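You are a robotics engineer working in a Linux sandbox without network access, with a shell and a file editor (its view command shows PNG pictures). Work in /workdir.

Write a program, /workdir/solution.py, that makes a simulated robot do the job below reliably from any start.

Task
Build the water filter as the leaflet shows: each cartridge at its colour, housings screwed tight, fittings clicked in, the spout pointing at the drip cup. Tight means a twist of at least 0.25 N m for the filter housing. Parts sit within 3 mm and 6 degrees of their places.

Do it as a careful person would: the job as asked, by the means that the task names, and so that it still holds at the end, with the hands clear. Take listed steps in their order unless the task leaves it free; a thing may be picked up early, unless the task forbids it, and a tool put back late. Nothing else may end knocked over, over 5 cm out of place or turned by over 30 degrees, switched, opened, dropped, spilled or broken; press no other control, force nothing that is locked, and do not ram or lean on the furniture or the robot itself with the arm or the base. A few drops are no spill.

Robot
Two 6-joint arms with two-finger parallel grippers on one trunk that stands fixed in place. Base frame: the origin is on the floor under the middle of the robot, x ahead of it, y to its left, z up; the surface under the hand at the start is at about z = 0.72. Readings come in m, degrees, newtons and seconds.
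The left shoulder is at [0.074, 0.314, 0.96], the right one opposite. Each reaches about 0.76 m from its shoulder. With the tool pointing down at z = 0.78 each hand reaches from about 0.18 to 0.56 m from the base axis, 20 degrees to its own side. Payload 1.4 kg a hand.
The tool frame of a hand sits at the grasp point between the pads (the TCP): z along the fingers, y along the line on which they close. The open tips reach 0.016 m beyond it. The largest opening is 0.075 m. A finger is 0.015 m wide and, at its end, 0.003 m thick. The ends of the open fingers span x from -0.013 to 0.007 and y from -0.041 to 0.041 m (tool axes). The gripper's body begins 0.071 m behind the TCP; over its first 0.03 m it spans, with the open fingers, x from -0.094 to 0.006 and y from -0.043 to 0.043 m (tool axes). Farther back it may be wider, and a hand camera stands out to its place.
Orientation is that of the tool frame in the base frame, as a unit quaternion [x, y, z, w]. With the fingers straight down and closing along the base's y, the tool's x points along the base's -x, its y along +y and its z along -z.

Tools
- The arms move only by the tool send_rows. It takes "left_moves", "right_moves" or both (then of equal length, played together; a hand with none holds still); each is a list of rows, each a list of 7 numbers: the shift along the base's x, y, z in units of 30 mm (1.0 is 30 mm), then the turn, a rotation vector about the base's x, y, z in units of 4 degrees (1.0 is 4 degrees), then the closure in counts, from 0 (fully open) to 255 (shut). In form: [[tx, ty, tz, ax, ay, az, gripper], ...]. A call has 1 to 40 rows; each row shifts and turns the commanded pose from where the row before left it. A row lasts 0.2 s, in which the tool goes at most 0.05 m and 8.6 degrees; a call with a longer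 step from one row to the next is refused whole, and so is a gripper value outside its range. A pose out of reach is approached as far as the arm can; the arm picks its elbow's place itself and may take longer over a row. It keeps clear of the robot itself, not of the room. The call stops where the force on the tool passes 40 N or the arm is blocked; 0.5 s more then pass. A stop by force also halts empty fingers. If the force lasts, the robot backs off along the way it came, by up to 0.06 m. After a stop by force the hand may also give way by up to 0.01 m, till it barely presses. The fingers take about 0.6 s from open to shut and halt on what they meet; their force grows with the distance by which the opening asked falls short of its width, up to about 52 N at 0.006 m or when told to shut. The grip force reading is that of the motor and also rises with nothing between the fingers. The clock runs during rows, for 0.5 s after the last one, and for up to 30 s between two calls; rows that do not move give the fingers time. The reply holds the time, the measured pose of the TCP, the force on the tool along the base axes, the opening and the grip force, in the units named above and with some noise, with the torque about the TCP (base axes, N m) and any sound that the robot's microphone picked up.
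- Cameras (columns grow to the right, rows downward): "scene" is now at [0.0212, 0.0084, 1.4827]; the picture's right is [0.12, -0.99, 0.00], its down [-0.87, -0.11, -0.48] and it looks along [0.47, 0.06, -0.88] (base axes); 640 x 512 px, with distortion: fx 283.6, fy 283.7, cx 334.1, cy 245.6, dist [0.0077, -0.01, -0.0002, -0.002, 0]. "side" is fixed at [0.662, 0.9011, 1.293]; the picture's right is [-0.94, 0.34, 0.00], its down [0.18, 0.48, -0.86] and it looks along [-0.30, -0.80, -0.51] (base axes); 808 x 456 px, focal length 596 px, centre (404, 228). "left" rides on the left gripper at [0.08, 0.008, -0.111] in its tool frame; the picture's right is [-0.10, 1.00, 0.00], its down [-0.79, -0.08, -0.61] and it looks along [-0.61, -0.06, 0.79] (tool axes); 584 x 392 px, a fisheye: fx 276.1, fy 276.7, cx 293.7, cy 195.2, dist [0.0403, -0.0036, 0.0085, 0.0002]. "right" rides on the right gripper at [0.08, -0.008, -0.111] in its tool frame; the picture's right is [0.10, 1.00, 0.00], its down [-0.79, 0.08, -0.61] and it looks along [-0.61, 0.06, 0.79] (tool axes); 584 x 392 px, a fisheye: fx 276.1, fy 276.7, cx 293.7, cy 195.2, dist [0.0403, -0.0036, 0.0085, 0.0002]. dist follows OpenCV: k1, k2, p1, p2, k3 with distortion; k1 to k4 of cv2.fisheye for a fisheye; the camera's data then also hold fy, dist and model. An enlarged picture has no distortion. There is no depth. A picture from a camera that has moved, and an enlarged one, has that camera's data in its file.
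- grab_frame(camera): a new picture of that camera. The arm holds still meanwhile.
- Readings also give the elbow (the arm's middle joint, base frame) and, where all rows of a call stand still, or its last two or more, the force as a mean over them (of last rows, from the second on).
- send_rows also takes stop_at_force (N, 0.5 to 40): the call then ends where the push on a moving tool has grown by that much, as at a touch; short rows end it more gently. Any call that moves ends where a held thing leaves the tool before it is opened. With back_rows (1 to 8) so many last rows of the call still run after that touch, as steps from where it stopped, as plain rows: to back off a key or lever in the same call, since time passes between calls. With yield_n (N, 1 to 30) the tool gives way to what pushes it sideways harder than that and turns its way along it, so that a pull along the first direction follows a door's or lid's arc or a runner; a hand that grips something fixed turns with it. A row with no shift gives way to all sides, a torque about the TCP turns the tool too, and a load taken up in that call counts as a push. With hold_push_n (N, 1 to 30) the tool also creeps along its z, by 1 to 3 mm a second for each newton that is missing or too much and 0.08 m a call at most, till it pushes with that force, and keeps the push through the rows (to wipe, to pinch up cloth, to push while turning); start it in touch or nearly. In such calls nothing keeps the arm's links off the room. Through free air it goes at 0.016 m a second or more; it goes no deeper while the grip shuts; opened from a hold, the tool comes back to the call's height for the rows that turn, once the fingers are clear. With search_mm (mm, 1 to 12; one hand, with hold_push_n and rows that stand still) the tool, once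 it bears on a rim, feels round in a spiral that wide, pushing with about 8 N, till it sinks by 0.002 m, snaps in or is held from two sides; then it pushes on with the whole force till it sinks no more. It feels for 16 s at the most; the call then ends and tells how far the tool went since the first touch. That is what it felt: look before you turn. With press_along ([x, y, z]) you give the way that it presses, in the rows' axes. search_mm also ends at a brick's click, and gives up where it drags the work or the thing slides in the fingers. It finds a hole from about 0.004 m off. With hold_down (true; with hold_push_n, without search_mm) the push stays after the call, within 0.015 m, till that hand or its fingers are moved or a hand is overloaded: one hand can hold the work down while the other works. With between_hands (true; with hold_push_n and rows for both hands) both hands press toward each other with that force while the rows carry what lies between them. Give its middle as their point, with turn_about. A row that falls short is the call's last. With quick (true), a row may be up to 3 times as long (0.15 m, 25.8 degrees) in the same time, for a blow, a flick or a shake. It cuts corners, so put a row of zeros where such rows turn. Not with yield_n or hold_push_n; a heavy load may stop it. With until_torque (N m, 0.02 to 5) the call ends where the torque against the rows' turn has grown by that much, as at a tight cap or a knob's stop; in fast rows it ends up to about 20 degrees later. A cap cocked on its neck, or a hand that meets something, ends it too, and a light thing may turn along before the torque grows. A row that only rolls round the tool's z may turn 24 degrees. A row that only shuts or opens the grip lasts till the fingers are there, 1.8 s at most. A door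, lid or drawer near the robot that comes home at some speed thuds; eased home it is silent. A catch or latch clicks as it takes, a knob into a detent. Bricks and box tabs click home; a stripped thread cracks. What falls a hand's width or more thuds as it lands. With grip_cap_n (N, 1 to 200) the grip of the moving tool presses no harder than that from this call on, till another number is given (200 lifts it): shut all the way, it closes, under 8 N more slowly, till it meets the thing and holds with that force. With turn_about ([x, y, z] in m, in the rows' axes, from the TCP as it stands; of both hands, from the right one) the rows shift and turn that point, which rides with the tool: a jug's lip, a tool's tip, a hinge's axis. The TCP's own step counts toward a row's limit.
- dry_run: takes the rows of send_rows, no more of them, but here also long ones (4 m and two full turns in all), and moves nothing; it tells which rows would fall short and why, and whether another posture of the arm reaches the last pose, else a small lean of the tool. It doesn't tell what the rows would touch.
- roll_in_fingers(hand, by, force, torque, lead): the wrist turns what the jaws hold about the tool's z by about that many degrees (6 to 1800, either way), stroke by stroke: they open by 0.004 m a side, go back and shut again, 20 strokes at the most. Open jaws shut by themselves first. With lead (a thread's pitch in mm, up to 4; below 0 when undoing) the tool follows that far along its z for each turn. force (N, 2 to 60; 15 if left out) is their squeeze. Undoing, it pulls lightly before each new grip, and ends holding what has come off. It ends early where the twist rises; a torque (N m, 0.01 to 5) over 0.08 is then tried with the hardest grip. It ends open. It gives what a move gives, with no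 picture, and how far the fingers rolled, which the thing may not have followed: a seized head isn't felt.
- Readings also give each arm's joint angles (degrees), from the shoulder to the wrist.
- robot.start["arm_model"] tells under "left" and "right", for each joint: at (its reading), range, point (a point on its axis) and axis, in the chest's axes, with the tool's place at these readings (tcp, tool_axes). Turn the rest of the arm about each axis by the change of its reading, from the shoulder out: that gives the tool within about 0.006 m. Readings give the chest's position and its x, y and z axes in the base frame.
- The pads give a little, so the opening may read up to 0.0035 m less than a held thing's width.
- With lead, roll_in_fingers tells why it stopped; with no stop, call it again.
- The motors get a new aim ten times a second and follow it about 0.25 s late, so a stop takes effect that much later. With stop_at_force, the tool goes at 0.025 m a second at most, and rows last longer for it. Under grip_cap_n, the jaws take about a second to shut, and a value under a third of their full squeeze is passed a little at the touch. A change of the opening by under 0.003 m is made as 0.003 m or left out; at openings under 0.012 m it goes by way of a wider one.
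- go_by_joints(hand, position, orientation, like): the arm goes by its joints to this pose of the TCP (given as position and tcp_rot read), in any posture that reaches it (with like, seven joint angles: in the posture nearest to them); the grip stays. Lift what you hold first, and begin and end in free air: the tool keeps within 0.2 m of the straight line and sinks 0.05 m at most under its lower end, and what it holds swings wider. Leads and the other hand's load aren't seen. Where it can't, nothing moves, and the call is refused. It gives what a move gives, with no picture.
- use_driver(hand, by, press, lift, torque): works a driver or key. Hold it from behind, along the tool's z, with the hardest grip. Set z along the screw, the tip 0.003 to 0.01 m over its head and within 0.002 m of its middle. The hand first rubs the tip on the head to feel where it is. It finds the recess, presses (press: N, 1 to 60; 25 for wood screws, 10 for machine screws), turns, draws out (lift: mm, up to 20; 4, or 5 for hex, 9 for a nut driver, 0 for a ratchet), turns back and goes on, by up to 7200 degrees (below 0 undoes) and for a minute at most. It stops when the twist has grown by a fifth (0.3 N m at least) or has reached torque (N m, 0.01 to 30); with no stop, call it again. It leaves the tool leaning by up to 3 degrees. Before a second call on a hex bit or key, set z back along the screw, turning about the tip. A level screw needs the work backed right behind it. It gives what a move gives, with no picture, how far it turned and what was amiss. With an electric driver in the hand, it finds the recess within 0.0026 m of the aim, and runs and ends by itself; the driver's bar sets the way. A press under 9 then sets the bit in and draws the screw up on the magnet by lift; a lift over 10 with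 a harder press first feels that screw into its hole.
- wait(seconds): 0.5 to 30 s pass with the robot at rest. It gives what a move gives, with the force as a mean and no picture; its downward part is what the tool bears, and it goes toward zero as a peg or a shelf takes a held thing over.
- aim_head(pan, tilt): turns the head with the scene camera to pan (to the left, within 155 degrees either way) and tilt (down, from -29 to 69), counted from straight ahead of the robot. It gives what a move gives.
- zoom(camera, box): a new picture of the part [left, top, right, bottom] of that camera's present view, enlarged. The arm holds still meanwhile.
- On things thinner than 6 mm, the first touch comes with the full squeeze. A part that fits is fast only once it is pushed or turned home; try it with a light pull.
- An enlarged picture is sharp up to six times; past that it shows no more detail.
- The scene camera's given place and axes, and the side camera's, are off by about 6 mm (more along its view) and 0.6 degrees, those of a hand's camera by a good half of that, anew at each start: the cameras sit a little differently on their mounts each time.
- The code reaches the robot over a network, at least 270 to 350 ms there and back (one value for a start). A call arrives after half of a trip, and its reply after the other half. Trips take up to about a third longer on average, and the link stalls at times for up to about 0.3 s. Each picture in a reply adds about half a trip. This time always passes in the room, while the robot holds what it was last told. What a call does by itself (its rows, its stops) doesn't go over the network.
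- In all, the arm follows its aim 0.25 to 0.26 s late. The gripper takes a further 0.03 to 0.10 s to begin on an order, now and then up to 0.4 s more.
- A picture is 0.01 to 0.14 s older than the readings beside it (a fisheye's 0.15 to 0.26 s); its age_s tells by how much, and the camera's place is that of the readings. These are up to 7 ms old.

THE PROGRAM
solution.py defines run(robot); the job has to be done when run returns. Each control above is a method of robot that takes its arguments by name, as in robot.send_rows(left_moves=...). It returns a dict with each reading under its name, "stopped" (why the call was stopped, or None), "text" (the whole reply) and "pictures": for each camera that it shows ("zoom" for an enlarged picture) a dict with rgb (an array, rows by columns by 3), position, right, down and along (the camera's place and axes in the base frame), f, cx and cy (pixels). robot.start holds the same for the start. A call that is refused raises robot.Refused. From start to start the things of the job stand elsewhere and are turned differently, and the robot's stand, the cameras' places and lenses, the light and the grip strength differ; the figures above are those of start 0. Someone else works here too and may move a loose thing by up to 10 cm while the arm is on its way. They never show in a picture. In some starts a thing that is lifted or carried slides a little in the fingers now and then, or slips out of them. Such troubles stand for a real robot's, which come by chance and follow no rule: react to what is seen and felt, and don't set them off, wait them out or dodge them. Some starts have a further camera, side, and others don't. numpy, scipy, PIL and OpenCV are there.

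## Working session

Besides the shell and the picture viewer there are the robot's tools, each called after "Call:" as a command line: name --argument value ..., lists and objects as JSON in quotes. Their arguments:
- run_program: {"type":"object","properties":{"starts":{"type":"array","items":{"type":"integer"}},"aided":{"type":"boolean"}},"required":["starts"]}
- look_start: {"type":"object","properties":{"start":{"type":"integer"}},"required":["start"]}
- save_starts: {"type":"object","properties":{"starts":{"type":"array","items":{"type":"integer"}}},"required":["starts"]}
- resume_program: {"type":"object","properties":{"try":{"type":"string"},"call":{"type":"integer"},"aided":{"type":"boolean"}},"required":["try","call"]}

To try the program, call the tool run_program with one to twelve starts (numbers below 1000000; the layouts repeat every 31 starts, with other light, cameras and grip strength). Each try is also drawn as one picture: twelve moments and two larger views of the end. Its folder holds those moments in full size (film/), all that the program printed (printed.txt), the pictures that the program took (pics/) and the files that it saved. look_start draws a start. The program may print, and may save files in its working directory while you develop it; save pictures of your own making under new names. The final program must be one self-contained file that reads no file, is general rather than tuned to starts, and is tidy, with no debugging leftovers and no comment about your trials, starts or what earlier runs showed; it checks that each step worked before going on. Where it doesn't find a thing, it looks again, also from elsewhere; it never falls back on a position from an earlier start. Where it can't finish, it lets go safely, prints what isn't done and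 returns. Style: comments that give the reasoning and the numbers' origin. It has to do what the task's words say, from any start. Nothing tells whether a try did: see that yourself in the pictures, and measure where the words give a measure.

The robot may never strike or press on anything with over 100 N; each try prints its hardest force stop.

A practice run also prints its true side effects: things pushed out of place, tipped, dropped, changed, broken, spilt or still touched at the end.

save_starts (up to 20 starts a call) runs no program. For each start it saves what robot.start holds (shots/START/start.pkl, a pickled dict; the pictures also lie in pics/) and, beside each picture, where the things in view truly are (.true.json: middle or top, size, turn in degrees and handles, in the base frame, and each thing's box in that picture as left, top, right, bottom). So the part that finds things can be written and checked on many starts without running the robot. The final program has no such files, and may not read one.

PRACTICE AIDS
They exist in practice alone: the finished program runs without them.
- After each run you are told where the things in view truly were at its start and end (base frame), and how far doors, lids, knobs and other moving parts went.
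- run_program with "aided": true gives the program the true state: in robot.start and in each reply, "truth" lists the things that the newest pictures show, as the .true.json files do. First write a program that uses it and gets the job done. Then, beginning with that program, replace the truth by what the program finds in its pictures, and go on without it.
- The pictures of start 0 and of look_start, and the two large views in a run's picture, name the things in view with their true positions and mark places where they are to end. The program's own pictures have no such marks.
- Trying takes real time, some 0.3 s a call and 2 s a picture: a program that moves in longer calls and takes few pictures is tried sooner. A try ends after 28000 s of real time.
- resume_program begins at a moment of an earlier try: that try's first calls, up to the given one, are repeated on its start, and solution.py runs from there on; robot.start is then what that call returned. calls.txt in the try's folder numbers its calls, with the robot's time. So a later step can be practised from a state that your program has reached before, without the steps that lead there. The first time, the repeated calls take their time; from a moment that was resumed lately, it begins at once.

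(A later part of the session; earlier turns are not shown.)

```bash
cd /workdir && cat src/a_geom.py src/b_kin.py src/c_fit.py
```

```text
import cv2
import numpy as np
from scipy.spatial.transform import Rotation

MM = 0.001
DEG = np.pi / 180
X, Y, Z = np.eye(3)


def rot(vector):
    """Rotation matrix of a rotation vector."""
    return cv2.Rodrigues(np.asarray(vector, float))[0]


def rotvec(R):
    return Rotation.from_matrix(R).as_rotvec()


def pose(R=None, p=(0, 0, 0)):
    T = np.eye(4)
    if R is not None:
        T[:3, :3] = R
    T[:3, 3] = p
    return T


def inv(T):
    return pose(T[:3, :3].T, -T[:3, :3].T @ T[:3, 3])


def apply(T, points):
    return np.asarray(points, float) @ T[:3, :3].T + T[:3, 3]


def shifted(T, d):
    return pose(T[:3, :3], T[:3, 3] + d)


def turned(T, vector, about):
    """T turned by a rotation vector about a point."""
    R = rot(vector)
    return pose(R @ T[:3, :3], about + R @ (T[:3, 3] - about))


def nudged(T, d):
    """T shifted by d[:3] and turned about its own origin by d[3:]."""
    return pose(rot(d[3:]) @ T[:3, :3], T[:3, 3] + d[:3])


def difference(A, B):
    """The nudge that takes B to A."""
    return np.r_[A[:3, 3] - B[:3, 3], rotvec(A[:3, :3] @ B[:3, :3].T)]


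def norm(v):
    return float(np.linalg.norm(v))


def unit(v):
    v = np.asarray(v, float)
    return v / np.maximum(np.linalg.norm(v, axis=-1, keepdims=True), 1e-12)


def swing(a, b):
    """The shortest rotation vector that takes direction a to direction b."""
    axis = np.cross(a, b)
    return unit(axis) * np.arctan2(norm(axis), np.dot(a, b))


def wrap(angle, period=2 * np.pi):
    return (angle + period / 2) % period - period / 2


def heading(v):
    return float(np.arctan2(v[1], v[0]))


def skew(v):
    return np.array([[0, -v[2], v[1]], [v[2], 0, -v[0]], [-v[1], v[0], 0]])


def spread(shift, turn):
    """Covariance of a nudge from standard deviations (one each, or one per axis)."""
    return np.diag(np.r_[np.ones(3) * shift, np.ones(3) * turn] ** 2 + 1e-14)
from a_geom import *

# ----------------------------------------------------------------------------------------------
# Kinematics (link lengths and ranges from robot.start["arm_model"], the same for both arms)
# ----------------------------------------------------------------------------------------------
# Angles: waist, shoulder, elbow, wrist pitch, wrist yaw, roll; all zero with the upper arm upright
# and the forearm and tool pointing ahead. Every function takes stacks of angles or poses.
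SIDE = {"left": 1.0, "right": -1.0}
AXES = (2, 1, 1, 1, 2, 0)
LINKS = np.array([[.02, 0, 0], [0, 0, .264], [.245, 0, .06], [.074, 0, 0], [0, 0, 0], [.1663, 0, -.044]])
TOOL = np.array([[0, 0, 1.0], [0, 1, 0], [-1, 0, 0]])
# The elbow is straight at -76 degrees and the wrist locks at a yaw of 90: both ranges stop short.
LOW = np.array([-140, -88, -58, -88, -82, -118]) * DEG
HIGH = np.array([140, 118, 85, 88, 82, 118]) * DEG


def waist(hand):
    return np.array([0.06, 0.3 * SIDE[hand], 0.96])


def spin(axis, angle):
    """Rotation matrices about a coordinate axis."""
    angle = np.asarray(angle, float)
    R = np.zeros(angle.shape + (3, 3))
    i, j = (axis + 1) % 3, (axis + 2) % 3
    R[..., axis, axis] = 1
    R[..., i, i] = R[..., j, j] = np.cos(angle)
    R[..., j, i] = np.sin(angle)
    R[..., i, j] = -R[..., j, i]
    return R


def poses(R, p):
    shape = np.broadcast_shapes(np.shape(R)[:-2], np.shape(p)[:-1])
    T = np.zeros(shape + (4, 4))
    T[..., :3, :3], T[..., :3, 3], T[..., 3, 3] = R, p, 1
    return T


def chain(hand, q):
    """Tool pose, and each joint's place and frame."""
    q = np.asarray(q, float)
    p, R = np.broadcast_to(waist(hand), q.shape[:-1] + (3,)), np.eye(3)
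    places, frames = [], []
    for k in range(6):
        R = R @ spin(AXES[k], q[..., k])
        places.append(p)
        frames.append(R)
        p = p + R @ LINKS[k]
    return poses(R @ TOOL, p), np.stack(places, -2), np.stack(frames, -3)


def forward(hand, q):
    return chain(hand, q)[0]


def backward(hand, T):
    """Joint angles for a tool pose, with the elbow up; NaN where it is out of reach."""
    R = T[..., :3, :3] @ TOOL.T
    wrist = T[..., :3, 3] - R @ LINKS[5] - waist(hand)
    q0 = np.arctan2(wrist[..., 1], wrist[..., 0])
    M = spin(2, -q0) @ R
    pitch = np.arctan2(-M[..., 2, 0], M[..., 0, 0])
    r = np.hypot(wrist[..., 0], wrist[..., 1]) - LINKS[0, 0] - LINKS[3, 0] * np.cos(pitch)
    z = wrist[..., 2] + LINKS[3, 0] * np.sin(pitch)
    d, upper, fore = np.hypot(r, z), norm(LINKS[1]), norm(LINKS[2])
    with np.errstate(invalid="ignore"):
        q1 = np.arctan2(r, z) - np.arccos((d * d + upper ** 2 - fore ** 2) / (2 * d * upper))
        bend = np.arccos((d * d - upper ** 2 - fore ** 2) / (2 * upper * fore))
    q2 = bend - np.arctan2(LINKS[2, 0], LINKS[2, 2])
    return np.stack([q0, q1, q2, wrap(pitch - q1 - q2), np.arcsin(np.clip(M[..., 1, 0], -1, 1)),
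                     np.arctan2(-M[..., 1, 2], M[..., 1, 1])], -1)


def jacobian(hand, q, point):
    """Shift of a point riding with the tool, and the tool's turn, for a turn of each joint."""
    _, places, frames = chain(hand, q)
    axes = frames[np.arange(6), :, AXES]
    return np.vstack([np.cross(axes, point - places).T, axes.T])


def weight_torques(hand, q):
    """Rough torque of the arm's own weight on each joint (N m); only its shape over q matters."""
    T, places, frames = chain(hand, q)
    axes = frames[np.arange(6), :, AXES]
    torques = np.zeros(6)
    for centre, mass, last in (((places[1] + places[2]) / 2, 1.1, 1), ((places[2] + places[3]) / 2, 0.7, 2),
                               (places[4], 0.45, 3), ((places[5] + T[:3, 3]) / 2, 1.0, 5)):
        lever = centre - places[:last + 1]
        torques[:last + 1] -= 9.81 * mass * (axes[:last + 1, 0] * lever[:, 1] - axes[:last + 1, 1] * lever[:, 0])
    return torques


def attitude(bearing, lean, roll=0.0):
    """The tool pointing down, leant toward a bearing (the camera goes low), then rolled."""
    return spin(2, bearing) @ spin(1, np.pi / 2 - np.asarray(lean)) @ TOOL @ spin(2, roll)
from a_geom import *

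# ----------------------------------------------------------------------------------------------
# Fitting a known shape to the edges in a picture
# ----------------------------------------------------------------------------------------------
# Edges are looked for in log RGB, where a step is the same under any light or colour cast. Each
# edge of a shape names the mix of channels that is higher on its inner side; ANY takes both signs.
NONE, ANY, BRIGHT, DARK, BLUE, RED, ORANGE, GREEN, YELLOW = range(9)
MIXES = np.array([[0, 0, 0], [1 / 3, 1 / 3, 1 / 3], [1 / 3, 1 / 3, 1 / 3], [-1 / 3, -1 / 3, -1 / 3],
                  [-1, 0, 1], [1, -1, 0], [1, 0, -1], [-.5, 1, -.5], [.5, .5, -1]], np.float32)
HALF_STEP = 0.15    # a step of this height counts half as much as a perfect one
WHITE, BLACK, NAVY, GLASS, CLAY, WOOD, RUBBER, LEAF, BRASS, METAL = range(10)   # colours of surfaces


class Shape:
    """Edges and solids of a thing in its own frame; all lengths are given in mm."""

    def __init__(self, spacing=3.0, pitch=12.0):
        self.spacing, self.pitch = spacing, pitch   # between edge points, and between skin points
        self.rows = []      # point, tangent, inner side, two face normals, mix as outline / as crease
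        self.flanks = []    # rings on round walls: their outline depends on the viewpoint
        self.boxes = []
        self.drums = []
        self.skin = []      # point, normal and colour of places on the solids

    def edge(self, points, tangent, inner, face1, face2, outline, crease):
        columns = [np.broadcast_to(np.asarray(a, float), points.shape)
                   for a in (points * MM, tangent, inner, face1, face2)]
        self.rows.append(np.hstack(columns + [np.tile([outline, crease], (len(points), 1))]))

    def line(self, p, q, face1, face2, outline, crease=NONE, inner=None):
        p, q = np.array(p, float), np.array(q, float)
        n = max(2, int(round(norm(q - p) / self.spacing)))
        points = p + (np.arange(n)[:, None] + 0.5) / n * (q - p)
        inner = -(np.array(face1) + face2) if inner is None else inner
        self.edge(points, unit(q - p), inner, face1, face2, outline, crease)

    def patch(self, x0, x1, y0, y1, z, mix):
        """A coloured rectangle on a level face."""
        for p, q, inner in (((x0, y0), (x1, y0), Y), ((x0, y1), (x1, y1), -Y),
                            ((x0, y0), (x0, y1), X), ((x1, y0), (x1, y1), -X)):
            self.line((*p, z), (*q, z), Z, Z, NONE, mix, inner)

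    def rim(self, r, z, face1, face2, outline, crease, inner, at=(0, 0)):
        """A circle between two faces; their normals and the inner side are (radial, axial) pairs."""
        n = max(16, int(round(2 * np.pi * r / self.spacing)))
        a = (np.arange(n) + 0.5) * 2 * np.pi / n
        radial = np.stack([np.cos(a), np.sin(a), 0 * a], 1)
        face1, face2, inner = (v[0] * radial + v[1] * Z for v in (face1, face2, inner))
        self.edge([*at, z] + r * radial, np.cross(Z, radial), inner, face1, face2, outline, crease)

    def top_rim(self, r, z, wall, outline, crease, at=(0, 0)):
        """The rim of a top face, outer (wall 1) or inner (wall -1); the mixes are those of the top."""
        self.rim(r, z, (0, 1), (wall, 0), outline, crease, (-wall, 0), at)

    def band(self, r, z, mix, toward):
        """A change of colour round a wall; the mix lies above (toward 1) or below (-1) it."""
        self.rim(r, z, (1, 0), (1, 0), NONE, mix, (0, toward))

    def flank(self, p, q, r0, r1, mix):
        """A round wall between two points of its axis."""
        p, q = np.array(p, float), np.array(q, float)
        n = max(2, int(round(norm(q - p) / self.spacing)))
        for s in (np.arange(n) + 0.5) / n:
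            self.flanks.append([*(p + s * (q - p)) * MM, *unit(q - p), (r0 + s * (r1 - r0)) * MM, mix])

    def lathe(self, mix, *profile):
        """The outline of a turned profile of (r, z) points that has the material on its left."""
        points = np.array(profile, float)
        normals = unit(np.diff(points, axis=0))[:, ::-1] * [1, -1]
        for (r, z), before, after in zip(points[1:], normals, normals[1:]):
            if before[0] * after[1] > before[1] * after[0]:
                self.rim(r, z, before, after, mix, NONE, -(before + after))
        for (r0, z0), (r1, z1), normal in zip(points, points[1:], normals):
            if normal[0] > 0.9 and z1 - z0 > 2:
                self.flank((0, 0, z0), (0, 0, z1), r0, r1, mix)

    def outline_box(self, x, y, z0, z1, mix, corner=0.0):
        """The outline of an upright box with half widths x and y, leaving out its round corners."""
        for s in (1, -1):
            for z, cap in ((z0, -Z), (z1, Z)):
                self.line((corner - x, s * y, z), (x - corner, s * y, z), cap, s * Y, mix)
                self.line((s * x, corner - y, z), (s * x, y - corner, z), cap, s * X, mix)
            for t in (1, -1):
                u, v = s * (x - 0.3 * corner), t * (y - 0.3 * corner)
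                self.line((u, v, z0), (u, v, z1), s * X, t * Y, mix)

    def box(self, low, high, colour=None):
        low, high = np.array(low, float), np.array(high, float)
        self.boxes.append((low * MM, high * MM))
        if colour is not None:
            for axis in range(3):
                for end, sign in ((low, -1), (high, 1)):
                    ticks = [[end[k]] if k == axis else self.ticks(low[k], high[k]) for k in range(3)]
                    self.paint(np.stack(np.meshgrid(*ticks), -1).reshape(-1, 3), sign * np.eye(3)[axis], colour)

    def drum(self, r, z0, z1, colour=None, bore=0.0, at=(0, 0)):
        self.drums.append((*np.multiply([*at, bore, r, z0, z1], MM), colour != GLASS))
        if colour is not None:
            circles = [(r, z, 1, 0) for z in self.ticks(z0, z1)]
            circles += [(s, z, 0, up) for s in self.ticks(bore, r) for z, up in ((z0, -1), (z1, 1))]
            for s, z, out, up in circles:
                a = np.linspace(0, 2 * np.pi, max(3, int(6.3 * s / self.pitch)), endpoint=False)
                radial = np.stack([np.cos(a), np.sin(a), 0 * a], 1)
                self.paint([*at, z] + s * radial, out * radial + up * Z, colour)

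    def ticks(self, low, high):
        n = max(1, int(round((high - low) / self.pitch)))
        return low + (np.arange(n) + 0.5) / n * (high - low)

    def paint(self, points, normals, colour):
        self.skin.append(np.column_stack([points * MM, np.broadcast_to(normals, points.shape),
                                          np.full(len(points), colour)]))

    def close(self):
        self.rows = np.vstack(self.rows + [np.zeros((0, 17))])
        self.flanks = np.array(self.flanks).reshape(-1, 8)
        self.skin = np.vstack(self.skin + [np.zeros((0, 7))])
        ends = [end for box in self.boxes for end in box]
        ends += [(x + s * r, y + s * r, z) for x, y, _, r, z0, z1, _ in self.drums for s, z in ((-1, z0), (1, z1))]
        self.corners = np.stack(np.meshgrid(*zip(np.min(ends, 0), np.max(ends, 0))), -1).reshape(-1, 3)
        self.centre = self.corners.mean(0)
        return self

    def distance(self, points):
        """Distance of points (own frame) from the solids; negative inside them."""
        beyond = [np.maximum(low - points, points - high) for low, high in self.boxes]
        for x, y, bore, r, z0, z1, _ in self.drums:
            s, z = np.hypot(points[:, 0] - x, points[:, 1] - y), points[:, 2]
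            beyond.append(np.stack([np.maximum(s - r, bore - s) if bore else s - r, np.maximum(z0 - z, z - z1)], 1))
        return np.min([np.sqrt((np.maximum(b, 0) ** 2).sum(1)) + np.minimum(b.max(1), 0) for b in beyond], 0)

    def hides(self, eye, points, grow):
        """Which points lie behind the solids, grown by `grow`, as seen from the eye (own frame)."""
        d = points - eye
        d = np.where(np.abs(d) < 1e-9, 1e-9, d)
        hidden = np.zeros(len(points), bool)
        for low, high in self.boxes:
            t0, t1 = (low - grow - eye) / d, (high + grow - eye) / d
            enter, leave = np.minimum(t0, t1).max(1), np.maximum(t0, t1).min(1)
            hidden |= (enter < leave) & (enter < 1) & (leave > 0)
        a = d[:, 0] ** 2 + d[:, 1] ** 2
        for x, y, bore, r, z0, z1, opaque in self.drums:
            if not opaque:
                continue
            hollow = bore > r / 2       # a thin wall counts as the surface along its middle
            ox, oy = eye[0] - x, eye[1] - y
            b = ox * d[:, 0] + oy * d[:, 1]
            square = b * b - a * (ox * ox + oy * oy - ((r + bore) / 2 if hollow else r + grow) ** 2)
            root = np.sqrt(np.maximum(square, 0))
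            t0, t1 = (-b - root) / a, (-b + root) / a
            s0, s1 = (z0 - grow - eye[2]) / d[:, 2], (z1 + grow - eye[2]) / d[:, 2]
            s0, s1 = np.maximum(np.minimum(s0, s1), 0), np.minimum(np.maximum(s0, s1), 1)
            if hollow:
                hidden |= (square > 0) & (((t0 > s0) & (t0 < s1)) | ((t1 > s0) & (t1 < s1)))
            else:
                hidden |= (square > 0) & (np.maximum(t0, s0) < np.minimum(t1, s1))
        return hidden

    def seen_from(self, eye):
        """Points, tangents, inner sides and mixes of the edges, and which of them face the eye."""
        rows = self.rows
        toward = unit(eye - rows[:, :3])
        facing = [(toward * rows[:, k:k + 3]).sum(1) for k in (9, 12)]
        both = (facing[0] > 0.12) & (facing[1] > 0.12)
        one = facing[0] * facing[1] < 0
        mix = np.where(both, rows[:, 16], np.where(one, rows[:, 15], NONE))
        parts = [(rows[:, :3], rows[:, 3:6], rows[:, 6:9], mix)]
        if len(self.flanks):
            centre, axis, r, mix = np.split(self.flanks, [3, 6, 7], axis=1)
            across = eye - centre
            across -= axis * (across * axis).sum(1, keepdims=True)
            cosine = np.minimum(r / np.linalg.norm(across, axis=1, keepdims=True), 1)
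            across = unit(across)
            for side in (1, -1):
                out = across * cosine + side * np.cross(axis, across) * np.sqrt(1 - cosine ** 2)
                parts.append((centre + r * out, axis, -out, mix[:, 0]))
        points, tangents, inner, mix = (np.concatenate(c) for c in zip(*parts))
        end_on = np.abs((unit(points - eye) * tangents).sum(1)) > 0.95
        shown = (mix != NONE) & ~end_on & ~self.hides(eye, points, -0.5 * MM)
        return points, tangents, inner, mix.astype(int), shown


class View:
    """An undistorted picture and the pose (right, down, along) of its camera."""

    def __init__(self, picture, T):
        self.rgb = picture["rgb"]
        self.f = picture["f"]
        self.centre = np.array([picture["cx"], picture["cy"]]) - 0.5
        self.size = np.array(self.rgb.shape[1::-1])
        self.T = T
        self.covers = []    # (shape, pose, margin) of what may stand in front of other things
        self.free = np.ones(self.rgb.shape[:2], np.uint8)       # zero where the fingers are
        self.log = np.log(self.rgb.astype(np.float32) + 12)     # the offset tames noise in the dark
        self.slopes = {}

    @property
    def eye(self):
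        return self.T[:3, 3]

    def project(self, points):
        c = (np.asarray(points, float) - self.eye) @ self.T[:3, :3]
        return c[..., :2] / np.maximum(c[..., 2:], 1e-3) * self.f + self.centre

    def rays(self, pixels):
        xy = (np.asarray(pixels, float) - self.centre) / self.f
        return np.concatenate([xy, np.ones_like(xy[..., :1])], -1) @ self.T[:3, :3].T

    def at_height(self, pixels, z):
        d = self.rays(pixels)
        return self.eye + d * (z - self.eye[2]) / np.minimum(d[..., 2:], -0.02)

    def shows(self, points, margin=2):
        """Which points lie in the picture with nothing known in front of them."""
        u = self.project(points)
        shown = np.all((u > margin) & (u < self.size - 1 - margin), axis=1)
        shown[shown] = self.free[tuple(u[shown, ::-1].astype(int).T)] > 0
        for shape, T, grow in self.covers:
            back = inv(T)
            shown[shown] = ~shape.hides(apply(back, self.eye), apply(back, points[shown]), grow)
        return shown

    def slope(self, level):
        """Gradients at a level of the image pyramid, scaled to read as the height of a step."""
        if level not in self.slopes:
            image = self.log
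            for _ in range(level):
                image = cv2.pyrDown(image)
            image = cv2.GaussianBlur(image, (0, 0), 0.8)
            self.slopes[level] = [cv2.Sobel(image, -1, i, 1 - i, scale=0.4) for i in (1, 0)]
        return self.slopes[level]


class Outline:
    """The edges of a shape as a view should show them, and how a nudge of the shape moves them."""

    def __init__(self, view, shape, T, most=400):
        points, tangents, inner, mix, shown = shape.seen_from(apply(inv(T), view.eye))
        points = apply(T, points)
        self.possible = int(shown.sum())
        shown[shown] = view.shows(points[shown])
        self.index = np.flatnonzero(shown)
        self.count = len(self.index)
        if self.count > most:
            self.index = self.index[np.linspace(0, self.count - 1, most).astype(int)]
        points, self.mix = points[self.index], mix[self.index]
        self.view = view
        self.pixels = view.project(points)
        R = view.T[:3, :3]
        depth = (points - view.eye) @ R[:, 2]
        xy = (self.pixels - view.centre) / view.f
        move = (R.T[None, :2] - xy[:, :, None] * R[:, 2]) * (view.f / depth)[:, None, None]
        along, inward = (np.einsum("nij,nj->ni", move, v[self.index] @ T[:3, :3].T)
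                         for v in (tangents, inner))
        normal = unit(along)[:, ::-1] * [1, -1]
        self.normal = normal * np.where((normal * inward).sum(1) < 0, -1, 1)[:, None]
        # The shapes are good to about 0.2 mm, which is more than a pixel in a close view.
        self.grain = max(1.0, 0.2 * MM * view.f / np.median(depth)) if self.count else 1.0
        self.motion = np.concatenate([move, np.cross((points - T[:3, 3])[:, None], move)], 2)

    def steps(self, pixels, level):
        """Height of the expected step at the given places (one row of them for each edge point)."""
        grid = (pixels / 2 ** level).astype(np.float32)
        mixes = MIXES[self.mix]
        step = sum(np.einsum("nkc,nc->nk", cv2.remap(g, grid, None, cv2.INTER_LINEAR),
                             mixes * self.normal[:, i:i + 1].astype(np.float32))
                   for i, g in enumerate(self.view.slope(level)))
        return np.where((self.mix == ANY)[:, None], np.abs(step), np.maximum(step, 0))

    def match(self, reach):
        """Distance to the best edge across each edge point, and how clear that edge is."""
        level = int(np.clip(np.log2(reach / 4), 0, 3))
        offsets = np.linspace(-reach - 2 ** level, reach + 2 ** level, 25)
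        step = self.steps(self.pixels[:, None] + offsets[:, None] * self.normal[:, None], level)
        peak = (step[:, 1:-1] >= step[:, :-2]) & (step[:, 1:-1] > step[:, 2:])
        clear = step[:, 1:-1] / (step[:, 1:-1] + HALF_STEP) * peak
        k = np.argmax(clear * np.exp(-(offsets[1:-1] / reach) ** 2), axis=1)
        n = np.arange(len(k))
        left, top, right = step[n, k], step[n, k + 1], step[n, k + 2]
        between = np.clip(0.5 * (left - right) / np.minimum(left - 2 * top + right, -1e-6), -1, 1)
        return offsets[k + 1] + between * (offsets[1] - offsets[0]), clear[n, k]


class Fit:
    """A fitted pose T with its covariance; `support` is the share of edges found where it puts them."""

    def __init__(self, T, cov, support=0.0, count=0, share=0.0):
        self.T, self.cov, self.support, self.count, self.share = T, cov, support, count, share


def search(view, shape, T, cov):
    """Coarse stage of a fit: random nudges drawn ever closer round the best ones so far."""
    draw = np.random.default_rng(0)
    prior, information = T, np.linalg.inv(cov)
    for _ in range(7):
        outline = Outline(view, shape, T, most=120)
        if outline.count < 8:
            break
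        width = np.sqrt(np.einsum("nia,ab,nib->", outline.motion, cov, outline.motion) / len(outline.mix))
        if width < 1.5:
            break
        nudges = draw.standard_normal((500, 6)) @ np.linalg.cholesky(cov).T
        nudges[0] = 0
        pixels = outline.pixels[:, None] + (outline.motion @ nudges.T).transpose(0, 2, 1)
        step = outline.steps(pixels, int(np.clip(np.log2(width / 3), 0, 3)))
        total = nudges + difference(T, prior)
        score = (step / (step + 2 * HALF_STEP)).mean(0) - 0.002 * ((total @ information) * total).sum(1)
        best = nudges[np.argsort(-score)[:12]]
        T = nudged(T, best[:3].mean(0))
        cov = 0.2 * cov + 0.8 * np.cov(best.T)
    return T


def fit(view, shape, T, cov, coarse=True):
    """The pose near T (uncertain by cov) at which the shape's edges meet those of the picture."""
    prior, information = T, np.linalg.inv(cov)
    if coarse:
        T = search(view, shape, T, cov)
    for reach in (6, 4, 3, 2, 2):
        outline = Outline(view, shape, T)
        if outline.count < 8:
            return Fit(prior, cov)
        reach *= outline.grain
        gap, clear = outline.match(reach)
        J = np.einsum("ni,nia->na", outline.normal, outline.motion)
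        away = difference(T, prior)
        d = np.zeros(6)
        for _ in range(4):
            # Neighbouring points err together, so all of them count as about 60 readings to 0.5 px.
            weight = clear / (1 + ((gap - J @ d) / (0.35 * reach)) ** 2) * min(1, 60 / len(gap))
            weight /= (0.5 * outline.grain) ** 2
            total = (J.T * weight) @ J + information
            d = np.linalg.solve(total, (J.T * weight) @ gap - information @ away)
        T = nudged(T, d)
    found = (np.abs(gap - J @ d) < 1.2 * outline.grain) & (clear > 0.25)
    return Fit(T, np.linalg.inv(total), float(found.mean()), outline.count, outline.count / outline.possible)
```

```bash
cd /workdir && cat src/d_shapes.py
```

```text
from b_kin import *
from c_fit import *

# ----------------------------------------------------------------------------------------------
# The things of the job. Sizes (mm) are those at which the edges meet close pictures of them.
# ----------------------------------------------------------------------------------------------
TABLE = 0.72
COLLAR_X, COLLAR_Y, DECK, COLLAR_TOP, POST_TOP = (-88, 0, 88), 30, 35.3, 52.7, 59.9
SOCKET_Y, SHELF, FRAME_X, FRAME_Y, FRAME_TOP = -50, 14, -37, -50.6, 18.4
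SOCKETS = {"nipple": (-112, 31.6, 5.16), "spout": (45, 43.6, 6.14), "knob": (112, 31.6, 5.16)}  # x, top, bore
STEM, CAP_TOP, PIN_TOP, BLOCK_TOP = 14, 105, 115, 25.5


def base_shape():
    s = Shape(3, 20)
    for x, mix, colour in zip(COLLAR_X, (BLUE, DARK, ORANGE), (NAVY, BLACK, CLAY)):
        s.patch(x - 23.8, x + 23.8, -16.4, -3.75, DECK + 0.7, mix)
        s.paint(np.array([[x + u, v, DECK] for u in range(-18, 19, 4) for v in (-13, -10, -7)]), Z, colour)
        s.top_rim(20.81, COLLAR_TOP, -1, BRIGHT, BRIGHT, (x, COLLAR_Y))
        s.top_rim(3.64, POST_TOP, 1, NONE, BRIGHT, (x, COLLAR_Y))
        s.drum(24.1, DECK, COLLAR_TOP, bore=20.8, at=(x, COLLAR_Y))
        s.drum(5, DECK, POST_TOP - 1, at=(x, COLLAR_Y))
    for x, top, bore in SOCKETS.values():
        s.top_rim(bore, top, -1, BRIGHT, BRIGHT, (x, SOCKET_Y))
        s.top_rim(10.82, top, 1, ANY, BRIGHT, (x, SOCKET_Y))
        s.flank((x, SOCKET_Y, SHELF + 3), (x, SOCKET_Y, top), 10.82, 10.82, DARK)
        s.drum(10.82, SHELF, top, at=(x, SOCKET_Y))
    s.spacing = 8
    s.line((-135, 79.55, 33.6), (135, 79.55, 33.6), Z, Y, BRIGHT)
    for side in (1, -1):
        s.line((side * 139.7, -15, 33.6), (side * 139.7, 75, 33.6), Z, side * X, BRIGHT)
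        s.line((side * 139.7, -75, 12.65), (side * 139.7, -25, 12.65), Z, side * X, BRIGHT)
        s.line((FRAME_X + side * 40.15, FRAME_Y - 22, FRAME_TOP), (FRAME_X + side * 40.15, FRAME_Y + 22, FRAME_TOP),
               Z, -side * X, NONE, BRIGHT, side * X)
        s.line((FRAME_X - 36, FRAME_Y + side * 25.6, FRAME_TOP), (FRAME_X + 36, FRAME_Y + side * 25.6, FRAME_TOP),
               Z, -side * Y, NONE, BRIGHT, side * Y)
    s.paint(np.array([[x, y, z] for x in range(-130, 131, 20) for y, z in ((70, DECK), (-65, SHELF))]), Z, WHITE)
    s.box((-139, -20, 0), (139, 79, DECK))
    s.box((-139, -79, 0), (139, 0, SHELF - 1))
    return s.close()


def ring_shape():
    s = Shape(2.5, 8)
    s.lathe(RED, (24.4, 3.15), (24.4, .85), (25.25, 0), (27.7, 0), (28.55, .85), (28.55, 3.15), (27.7, 4),
            (25.25, 4), (24.4, 3.15), (24.4, .85))
    s.drum(28.5, 0, 4, RUBBER, bore=24.4)
    return s.close()


def cartridge_shape(mix, colour):
    s = Shape(2.5)
    s.flank((0, 0, 7), (0, 0, 98), 17.93, 17.93, mix)
    s.band(17.93, 7, mix, 1)
    s.band(18.73, 98, mix, -1)
    s.top_rim(18.73, CAP_TOP, 1, BRIGHT, BRIGHT)
    s.rim(18.73, 0, (0, -1), (1, 0), BRIGHT, NONE, (-1, 1))
    s.flank((0, 0, CAP_TOP + 1), (0, 0, PIN_TOP - 2), 4.9, 4.9, ANY)
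    s.top_rim(3.8, PIN_TOP, 1, NONE, BRIGHT)
    s.drum(17.93, 0, 7)
    s.drum(17.93, 7, 98, colour)
    s.drum(18.73, 98, CAP_TOP, WHITE)
    s.drum(4.3, CAP_TOP, PIN_TOP)
    return s.close()


def disc_shape():
    s = Shape(2, 9)
    s.lathe(GREEN, (0, 0), (21.95, 0), (22.75, .8), (22.75, 9), (21.95, 9.8), (0, 9.8))
    s.top_rim(5.6, 9.3, -1, BRIGHT, BRIGHT)
    s.drum(22.75, 0, 9.3, LEAF, bore=5.6)
    return s.close()


def housing_shape():
    s = Shape(3, 14)
    s.lathe(BLUE, (24.5, 0), (29, 0), (29, 22), (26.7, 22))
    s.lathe(BLUE, (26.7, 24), (26.7, 114), (23, 125), (9, 130), (0, 130))
    s.rim(24.5, 0, (0, -1), (-1, 0), NONE, BRIGHT, (1, 0))
    s.top_rim(29, 22, 1, NONE, BRIGHT)
    s.top_rim(24.5, 22, -1, BLUE, BLUE)
    s.drum(26.7, 22, 128, GLASS)
    s.pitch = 7
    s.drum(29, 0, 22, NAVY, bore=24.5)
    return s.close()


def cup_shape():
    s = Shape(3)
    s.outline_box(39.1, 24.5, 0, 19.6, DARK, 3.5)
    for k in (1, -1):
        s.line((-33, k * 21.3, 19.6), (33, k * 21.3, 19.6), Z, -k * Y, NONE, BRIGHT, k * Y)
        s.line((k * 35.9, -19, 19.6), (k * 35.9, 19, 19.6), Z, -k * X, NONE, BRIGHT, k * X)
        s.box((-38, k * 22.9 - 1.6, 0), (38, k * 22.9 + 1.6, 19.6), BLACK)
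        s.box((k * 37.5 - 1.6, -23.5, 0), (k * 37.5 + 1.6, 23.5, 19.6), BLACK)
    return s.close()


def grid_shape():
    s = Shape(4)
    bars = np.linspace(-33.06, 33.06, 8)
    for k in (1, -1):
        s.line((-35, k * 20.32, 12.66), (35, k * 20.32, 12.66), Z, k * Y, BRIGHT, BRIGHT, -k * Y)
        s.line((k * 2.7, -8, 26), (k * 2.7, 8, 26), Z, k * X, NONE, BRIGHT, -k * X)
        for x in bars:
            s.line((x + k * 1.88, -16, 12.66), (x + k * 1.88, 16, 12.66), Z, k * X, BRIGHT, BRIGHT, -k * X)
        for x in bars[:-1]:
            s.line((x + 3, k * 16.3, 12.66), (x + 6.4, k * 16.3, 12.66), Z, -k * Y, BRIGHT, BRIGHT, k * Y)
    s.box((-35, -20.3, 0), (35, 20.3, 12.66), METAL)
    s.box((-2.7, -9, 12.66), (2.7, 9, 25.7))
    return s.close()


def stem(s, r):
    """The stem of a fitting; its shoulder is the fitting's origin."""
    s.lathe(ANY, (0, -STEM), (r - 1, -STEM), (r, 1 - STEM), (r, -0.5))
    s.drum(r - 0.3, 0.3 - STEM, 0, METAL)


def knob_shape():
    s = Shape(1.5, 7)
    stem(s, 5)
    s.lathe(BLUE, (5, 0), (13.93, 0), (13.93, 18.9), (11.6, 22.2), (0, 22.2))
    s.drum(13.93, 0, 18.9, NAVY)
    s.drum(11.6, 18.9, 22.2, NAVY)
    return s.close()


def nipple_shape():
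    s = Shape(1.5, 6)
    stem(s, 5)
    s.lathe(YELLOW, (5, 0), (10, 0), (10, 21.5), (5.8, 24), (5.8, 31), (6.95, 31.01), (4.75, 38), (0, 38))
    s.drum(10, 0, 21.5, BRASS)
    s.drum(5.3, 21.5, 38, BRASS)
    return s.close()


def spout_shape():
    """The outlet lies along x."""
    s = Shape(2.5)
    stem(s, 6)
    bend = [(28.4 - 28.4 * np.cos(a), 0, 85 + 28.4 * np.sin(a)) for a in np.linspace(0, np.pi, 13)]
    path = [(0, 0, 20)] + bend + [(56.8, 0, 70)]
    for p, q in zip(path, path[1:]):
        s.flank(p, q, 4.9, 4.9, ANY)
    s.top_rim(10, 18, 1, ANY, ANY)
    s.flank((0, 0, 1), (0, 0, 18), 10, 10, ANY)
    s.rim(10, 0, (0, -1), (1, 0), ANY, NONE, (-1, 1))
    s.drum(10, 0, 18, METAL)
    s.drum(4.9, 18, 88, METAL)
    s.drum(4.9, 70, 88, METAL, at=(56.8, 0))
    for p in bend[1::2]:
        s.box(np.subtract(p, 3.5), np.add(p, 3.5), METAL)
    return s.close()


def block_shape():
    s = Shape(5)
    for k in (1, -1):
        s.line((-97.8, k * 20, BLOCK_TOP), (97.8, k * 20, BLOCK_TOP), Z, k * Y, ANY, BRIGHT, -k * Y)
        s.line((k * 97.8, -20, BLOCK_TOP), (k * 97.8, 20, BLOCK_TOP), Z, k * X, ORANGE, BRIGHT, -k * X)
        s.top_rim(5.55, BLOCK_TOP, -1, BRIGHT, BRIGHT, (k * 75, 0))
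    s.outline_box(97.8, 25.5, 0, 4, ORANGE)
    s.box((-97.8, -20, 0), (97.8, 20, BLOCK_TOP), WOOD)
    s.box((-97.8, -25.5, 0), (97.8, 25.5, 4))
    return s.close()


def rack_shape():
    s = Shape(6)
    s.outline_box(124, 17.5, 0, 4, ORANGE)
    s.box((-124, -17.5, 0), (124, 17.5, 4), WOOD)
    for k in (1, -1):
        s.patch(-124, 124, 12 * k - 3, 12 * k + 3, 12, BRIGHT)
        s.box((-124, 12 * k - 3, 4), (124, 12 * k + 3, 12))
    return s.close()


def finger_shape(opening):
    """Edges of the fingers that their own camera sees, in the tool frame."""
    s = Shape(1.5)
    h, face = opening / MM / 2 + 0.3, (0.6, 0, -0.8)
    for k in (1, -1):
        for p, q, inner in (((-9.1, 0, 13), (-32.1, 0, -20), k * Y), ((5.6, 3.23, 12), (7.6, 5.52, -10), -k * Y),
                            ((7.6, 9.49, -22), (8.6, 16.78, -42), -k * Y), ((5, 0.8, 16), (5, 2.05, 16), -Z)):
            s.line(*((x, k * (h + y), z) for x, y, z in (p, q)), face, face, NONE, DARK, inner)
    s.box((-30, -1, -60), (-28, 1, -58))
    return s.close()


# Grips are poses of the TCP in the thing's frame. The pads' place that takes the thing lies at the
# very tip for low things and deeper for tall ones, which need a long line of contact.
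TIP, PAD = np.array([-1.5, 0, 11]) * MM, np.array([-4, 0, 1]) * MM


class Grip:
    def __init__(self, point, width, lean, bearing=0, anchor=TIP, cost=0.0):
        R = attitude(bearing * DEG, lean * DEG)
        self.T = pose(R, np.multiply(point, MM) - R @ anchor)
        self.width, self.cost = width * MM, cost


def low_grips(x, y, z, width, bearing=0, cost=0.0):
    """Grips at any useful lean whose fingertips reach down to height z."""
    return [Grip((x, y, z + 5 * np.cos(lean * DEG) + 6 * abs(np.sin(lean * DEG))), width, lean, bearing, cost=cost)
            for lean in range(-20, 61, 10)]


def side_grips(heights, width, anchor, least):
    """Grips across a round thing that stands or lies. Leans under `least` only serve to move it
    about, since the camera would not see past the thing to where it is to go."""
    return [Grip((0, 0, z), width, lean, anchor=anchor, cost=max(0, (least + 20 - lean) / 30) if lean >= least else np.inf)
            for z in heights for lean in (*range(-130, -49, 10), *range(-20, 131, 10))]


def standing(height=0.0):
    return pose(None, Z * height * MM)


def lying(radius):
    return pose(spin(1, np.pi / 2), Z * radius * MM)


class Kind:
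    """rests: the ways it can lie on the table; turns: how many turns about its z look alike."""

    def __init__(self, name, shape, rests, turns=1, grips=(), squeeze=0.0):
        self.name, self.shape, self.rests, self.grips, self.squeeze = name, shape, rests, grips, squeeze
        self.turns = poses(spin(2, np.arange(turns) * 2 * np.pi / turns), np.zeros(3))
        self.round = turns == ROUND


ROUND = 36
BASE = Kind("base", base_shape(), [standing(0.7)])
BLOCK = Kind("block", block_shape(), [standing()], 2)
RACK = Kind("rack", rack_shape(), [standing()], 2)
# A ring squashes at the lightest squeeze across it, so it is taken by its wall.
RING = Kind("seal ring", ring_shape(), [standing(12), standing()], ROUND,
            low_grips(0, 26.5, 0.7, 4.1) + low_grips(0, -26.5, 0.7, 4.1), 20)
CARTRIDGES = [Kind(name + " cartridge", cartridge_shape(mix, colour), [standing(), lying(18.7)], ROUND,
                   side_grips((60, 80), 36, PAD, 30), 25)
              for name, mix, colour in (("sediment", BLUE, NAVY), ("carbon", DARK, BLACK), ("ceramic", ORANGE, CLAY))]
DISC = Kind("spacer disc", disc_shape(), [standing()], ROUND, low_grips(0, 0, 2, 45.5), 20)
HOUSING = Kind("housing", housing_shape(), [standing(), lying(29)], ROUND,
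               side_grips((75, 100), 53.4, PAD, 40), 25)
CUP = Kind("drip cup", cup_shape(), [standing()], 2,
           low_grips(0, 0, 9, 49) + low_grips(0, 22.9, 8, 3.2, cost=0.3) + low_grips(0, -22.9, 8, 3.2, cost=0.3)
           + low_grips(37.5, 0, 8, 3.2, 90, 0.3) + low_grips(-37.5, 0, 8, 3.2, 90, 0.3), 12)
GRID = Kind("drip grid", grid_shape(), [standing()], 2,
            low_grips(0, 0, 15, 5.4, 90) + low_grips(0, 0, 15, 18, cost=0.4), 20)
KNOB = Kind("knob", knob_shape(), [lying(13.93)], ROUND, side_grips([11], 27.9, TIP, 20), 40)
NIPPLE = Kind("inlet nipple", nipple_shape(), [lying(10)], ROUND,
              side_grips([13], 20, TIP, 20), 40)
SPOUT = Kind("spout", spout_shape(), [], 1,
             [Grip((0, 0, 75), 9.8, lean, bearing, PAD) for lean in range(-20, 71, 10) for bearing in (0, 180)], 50)
```

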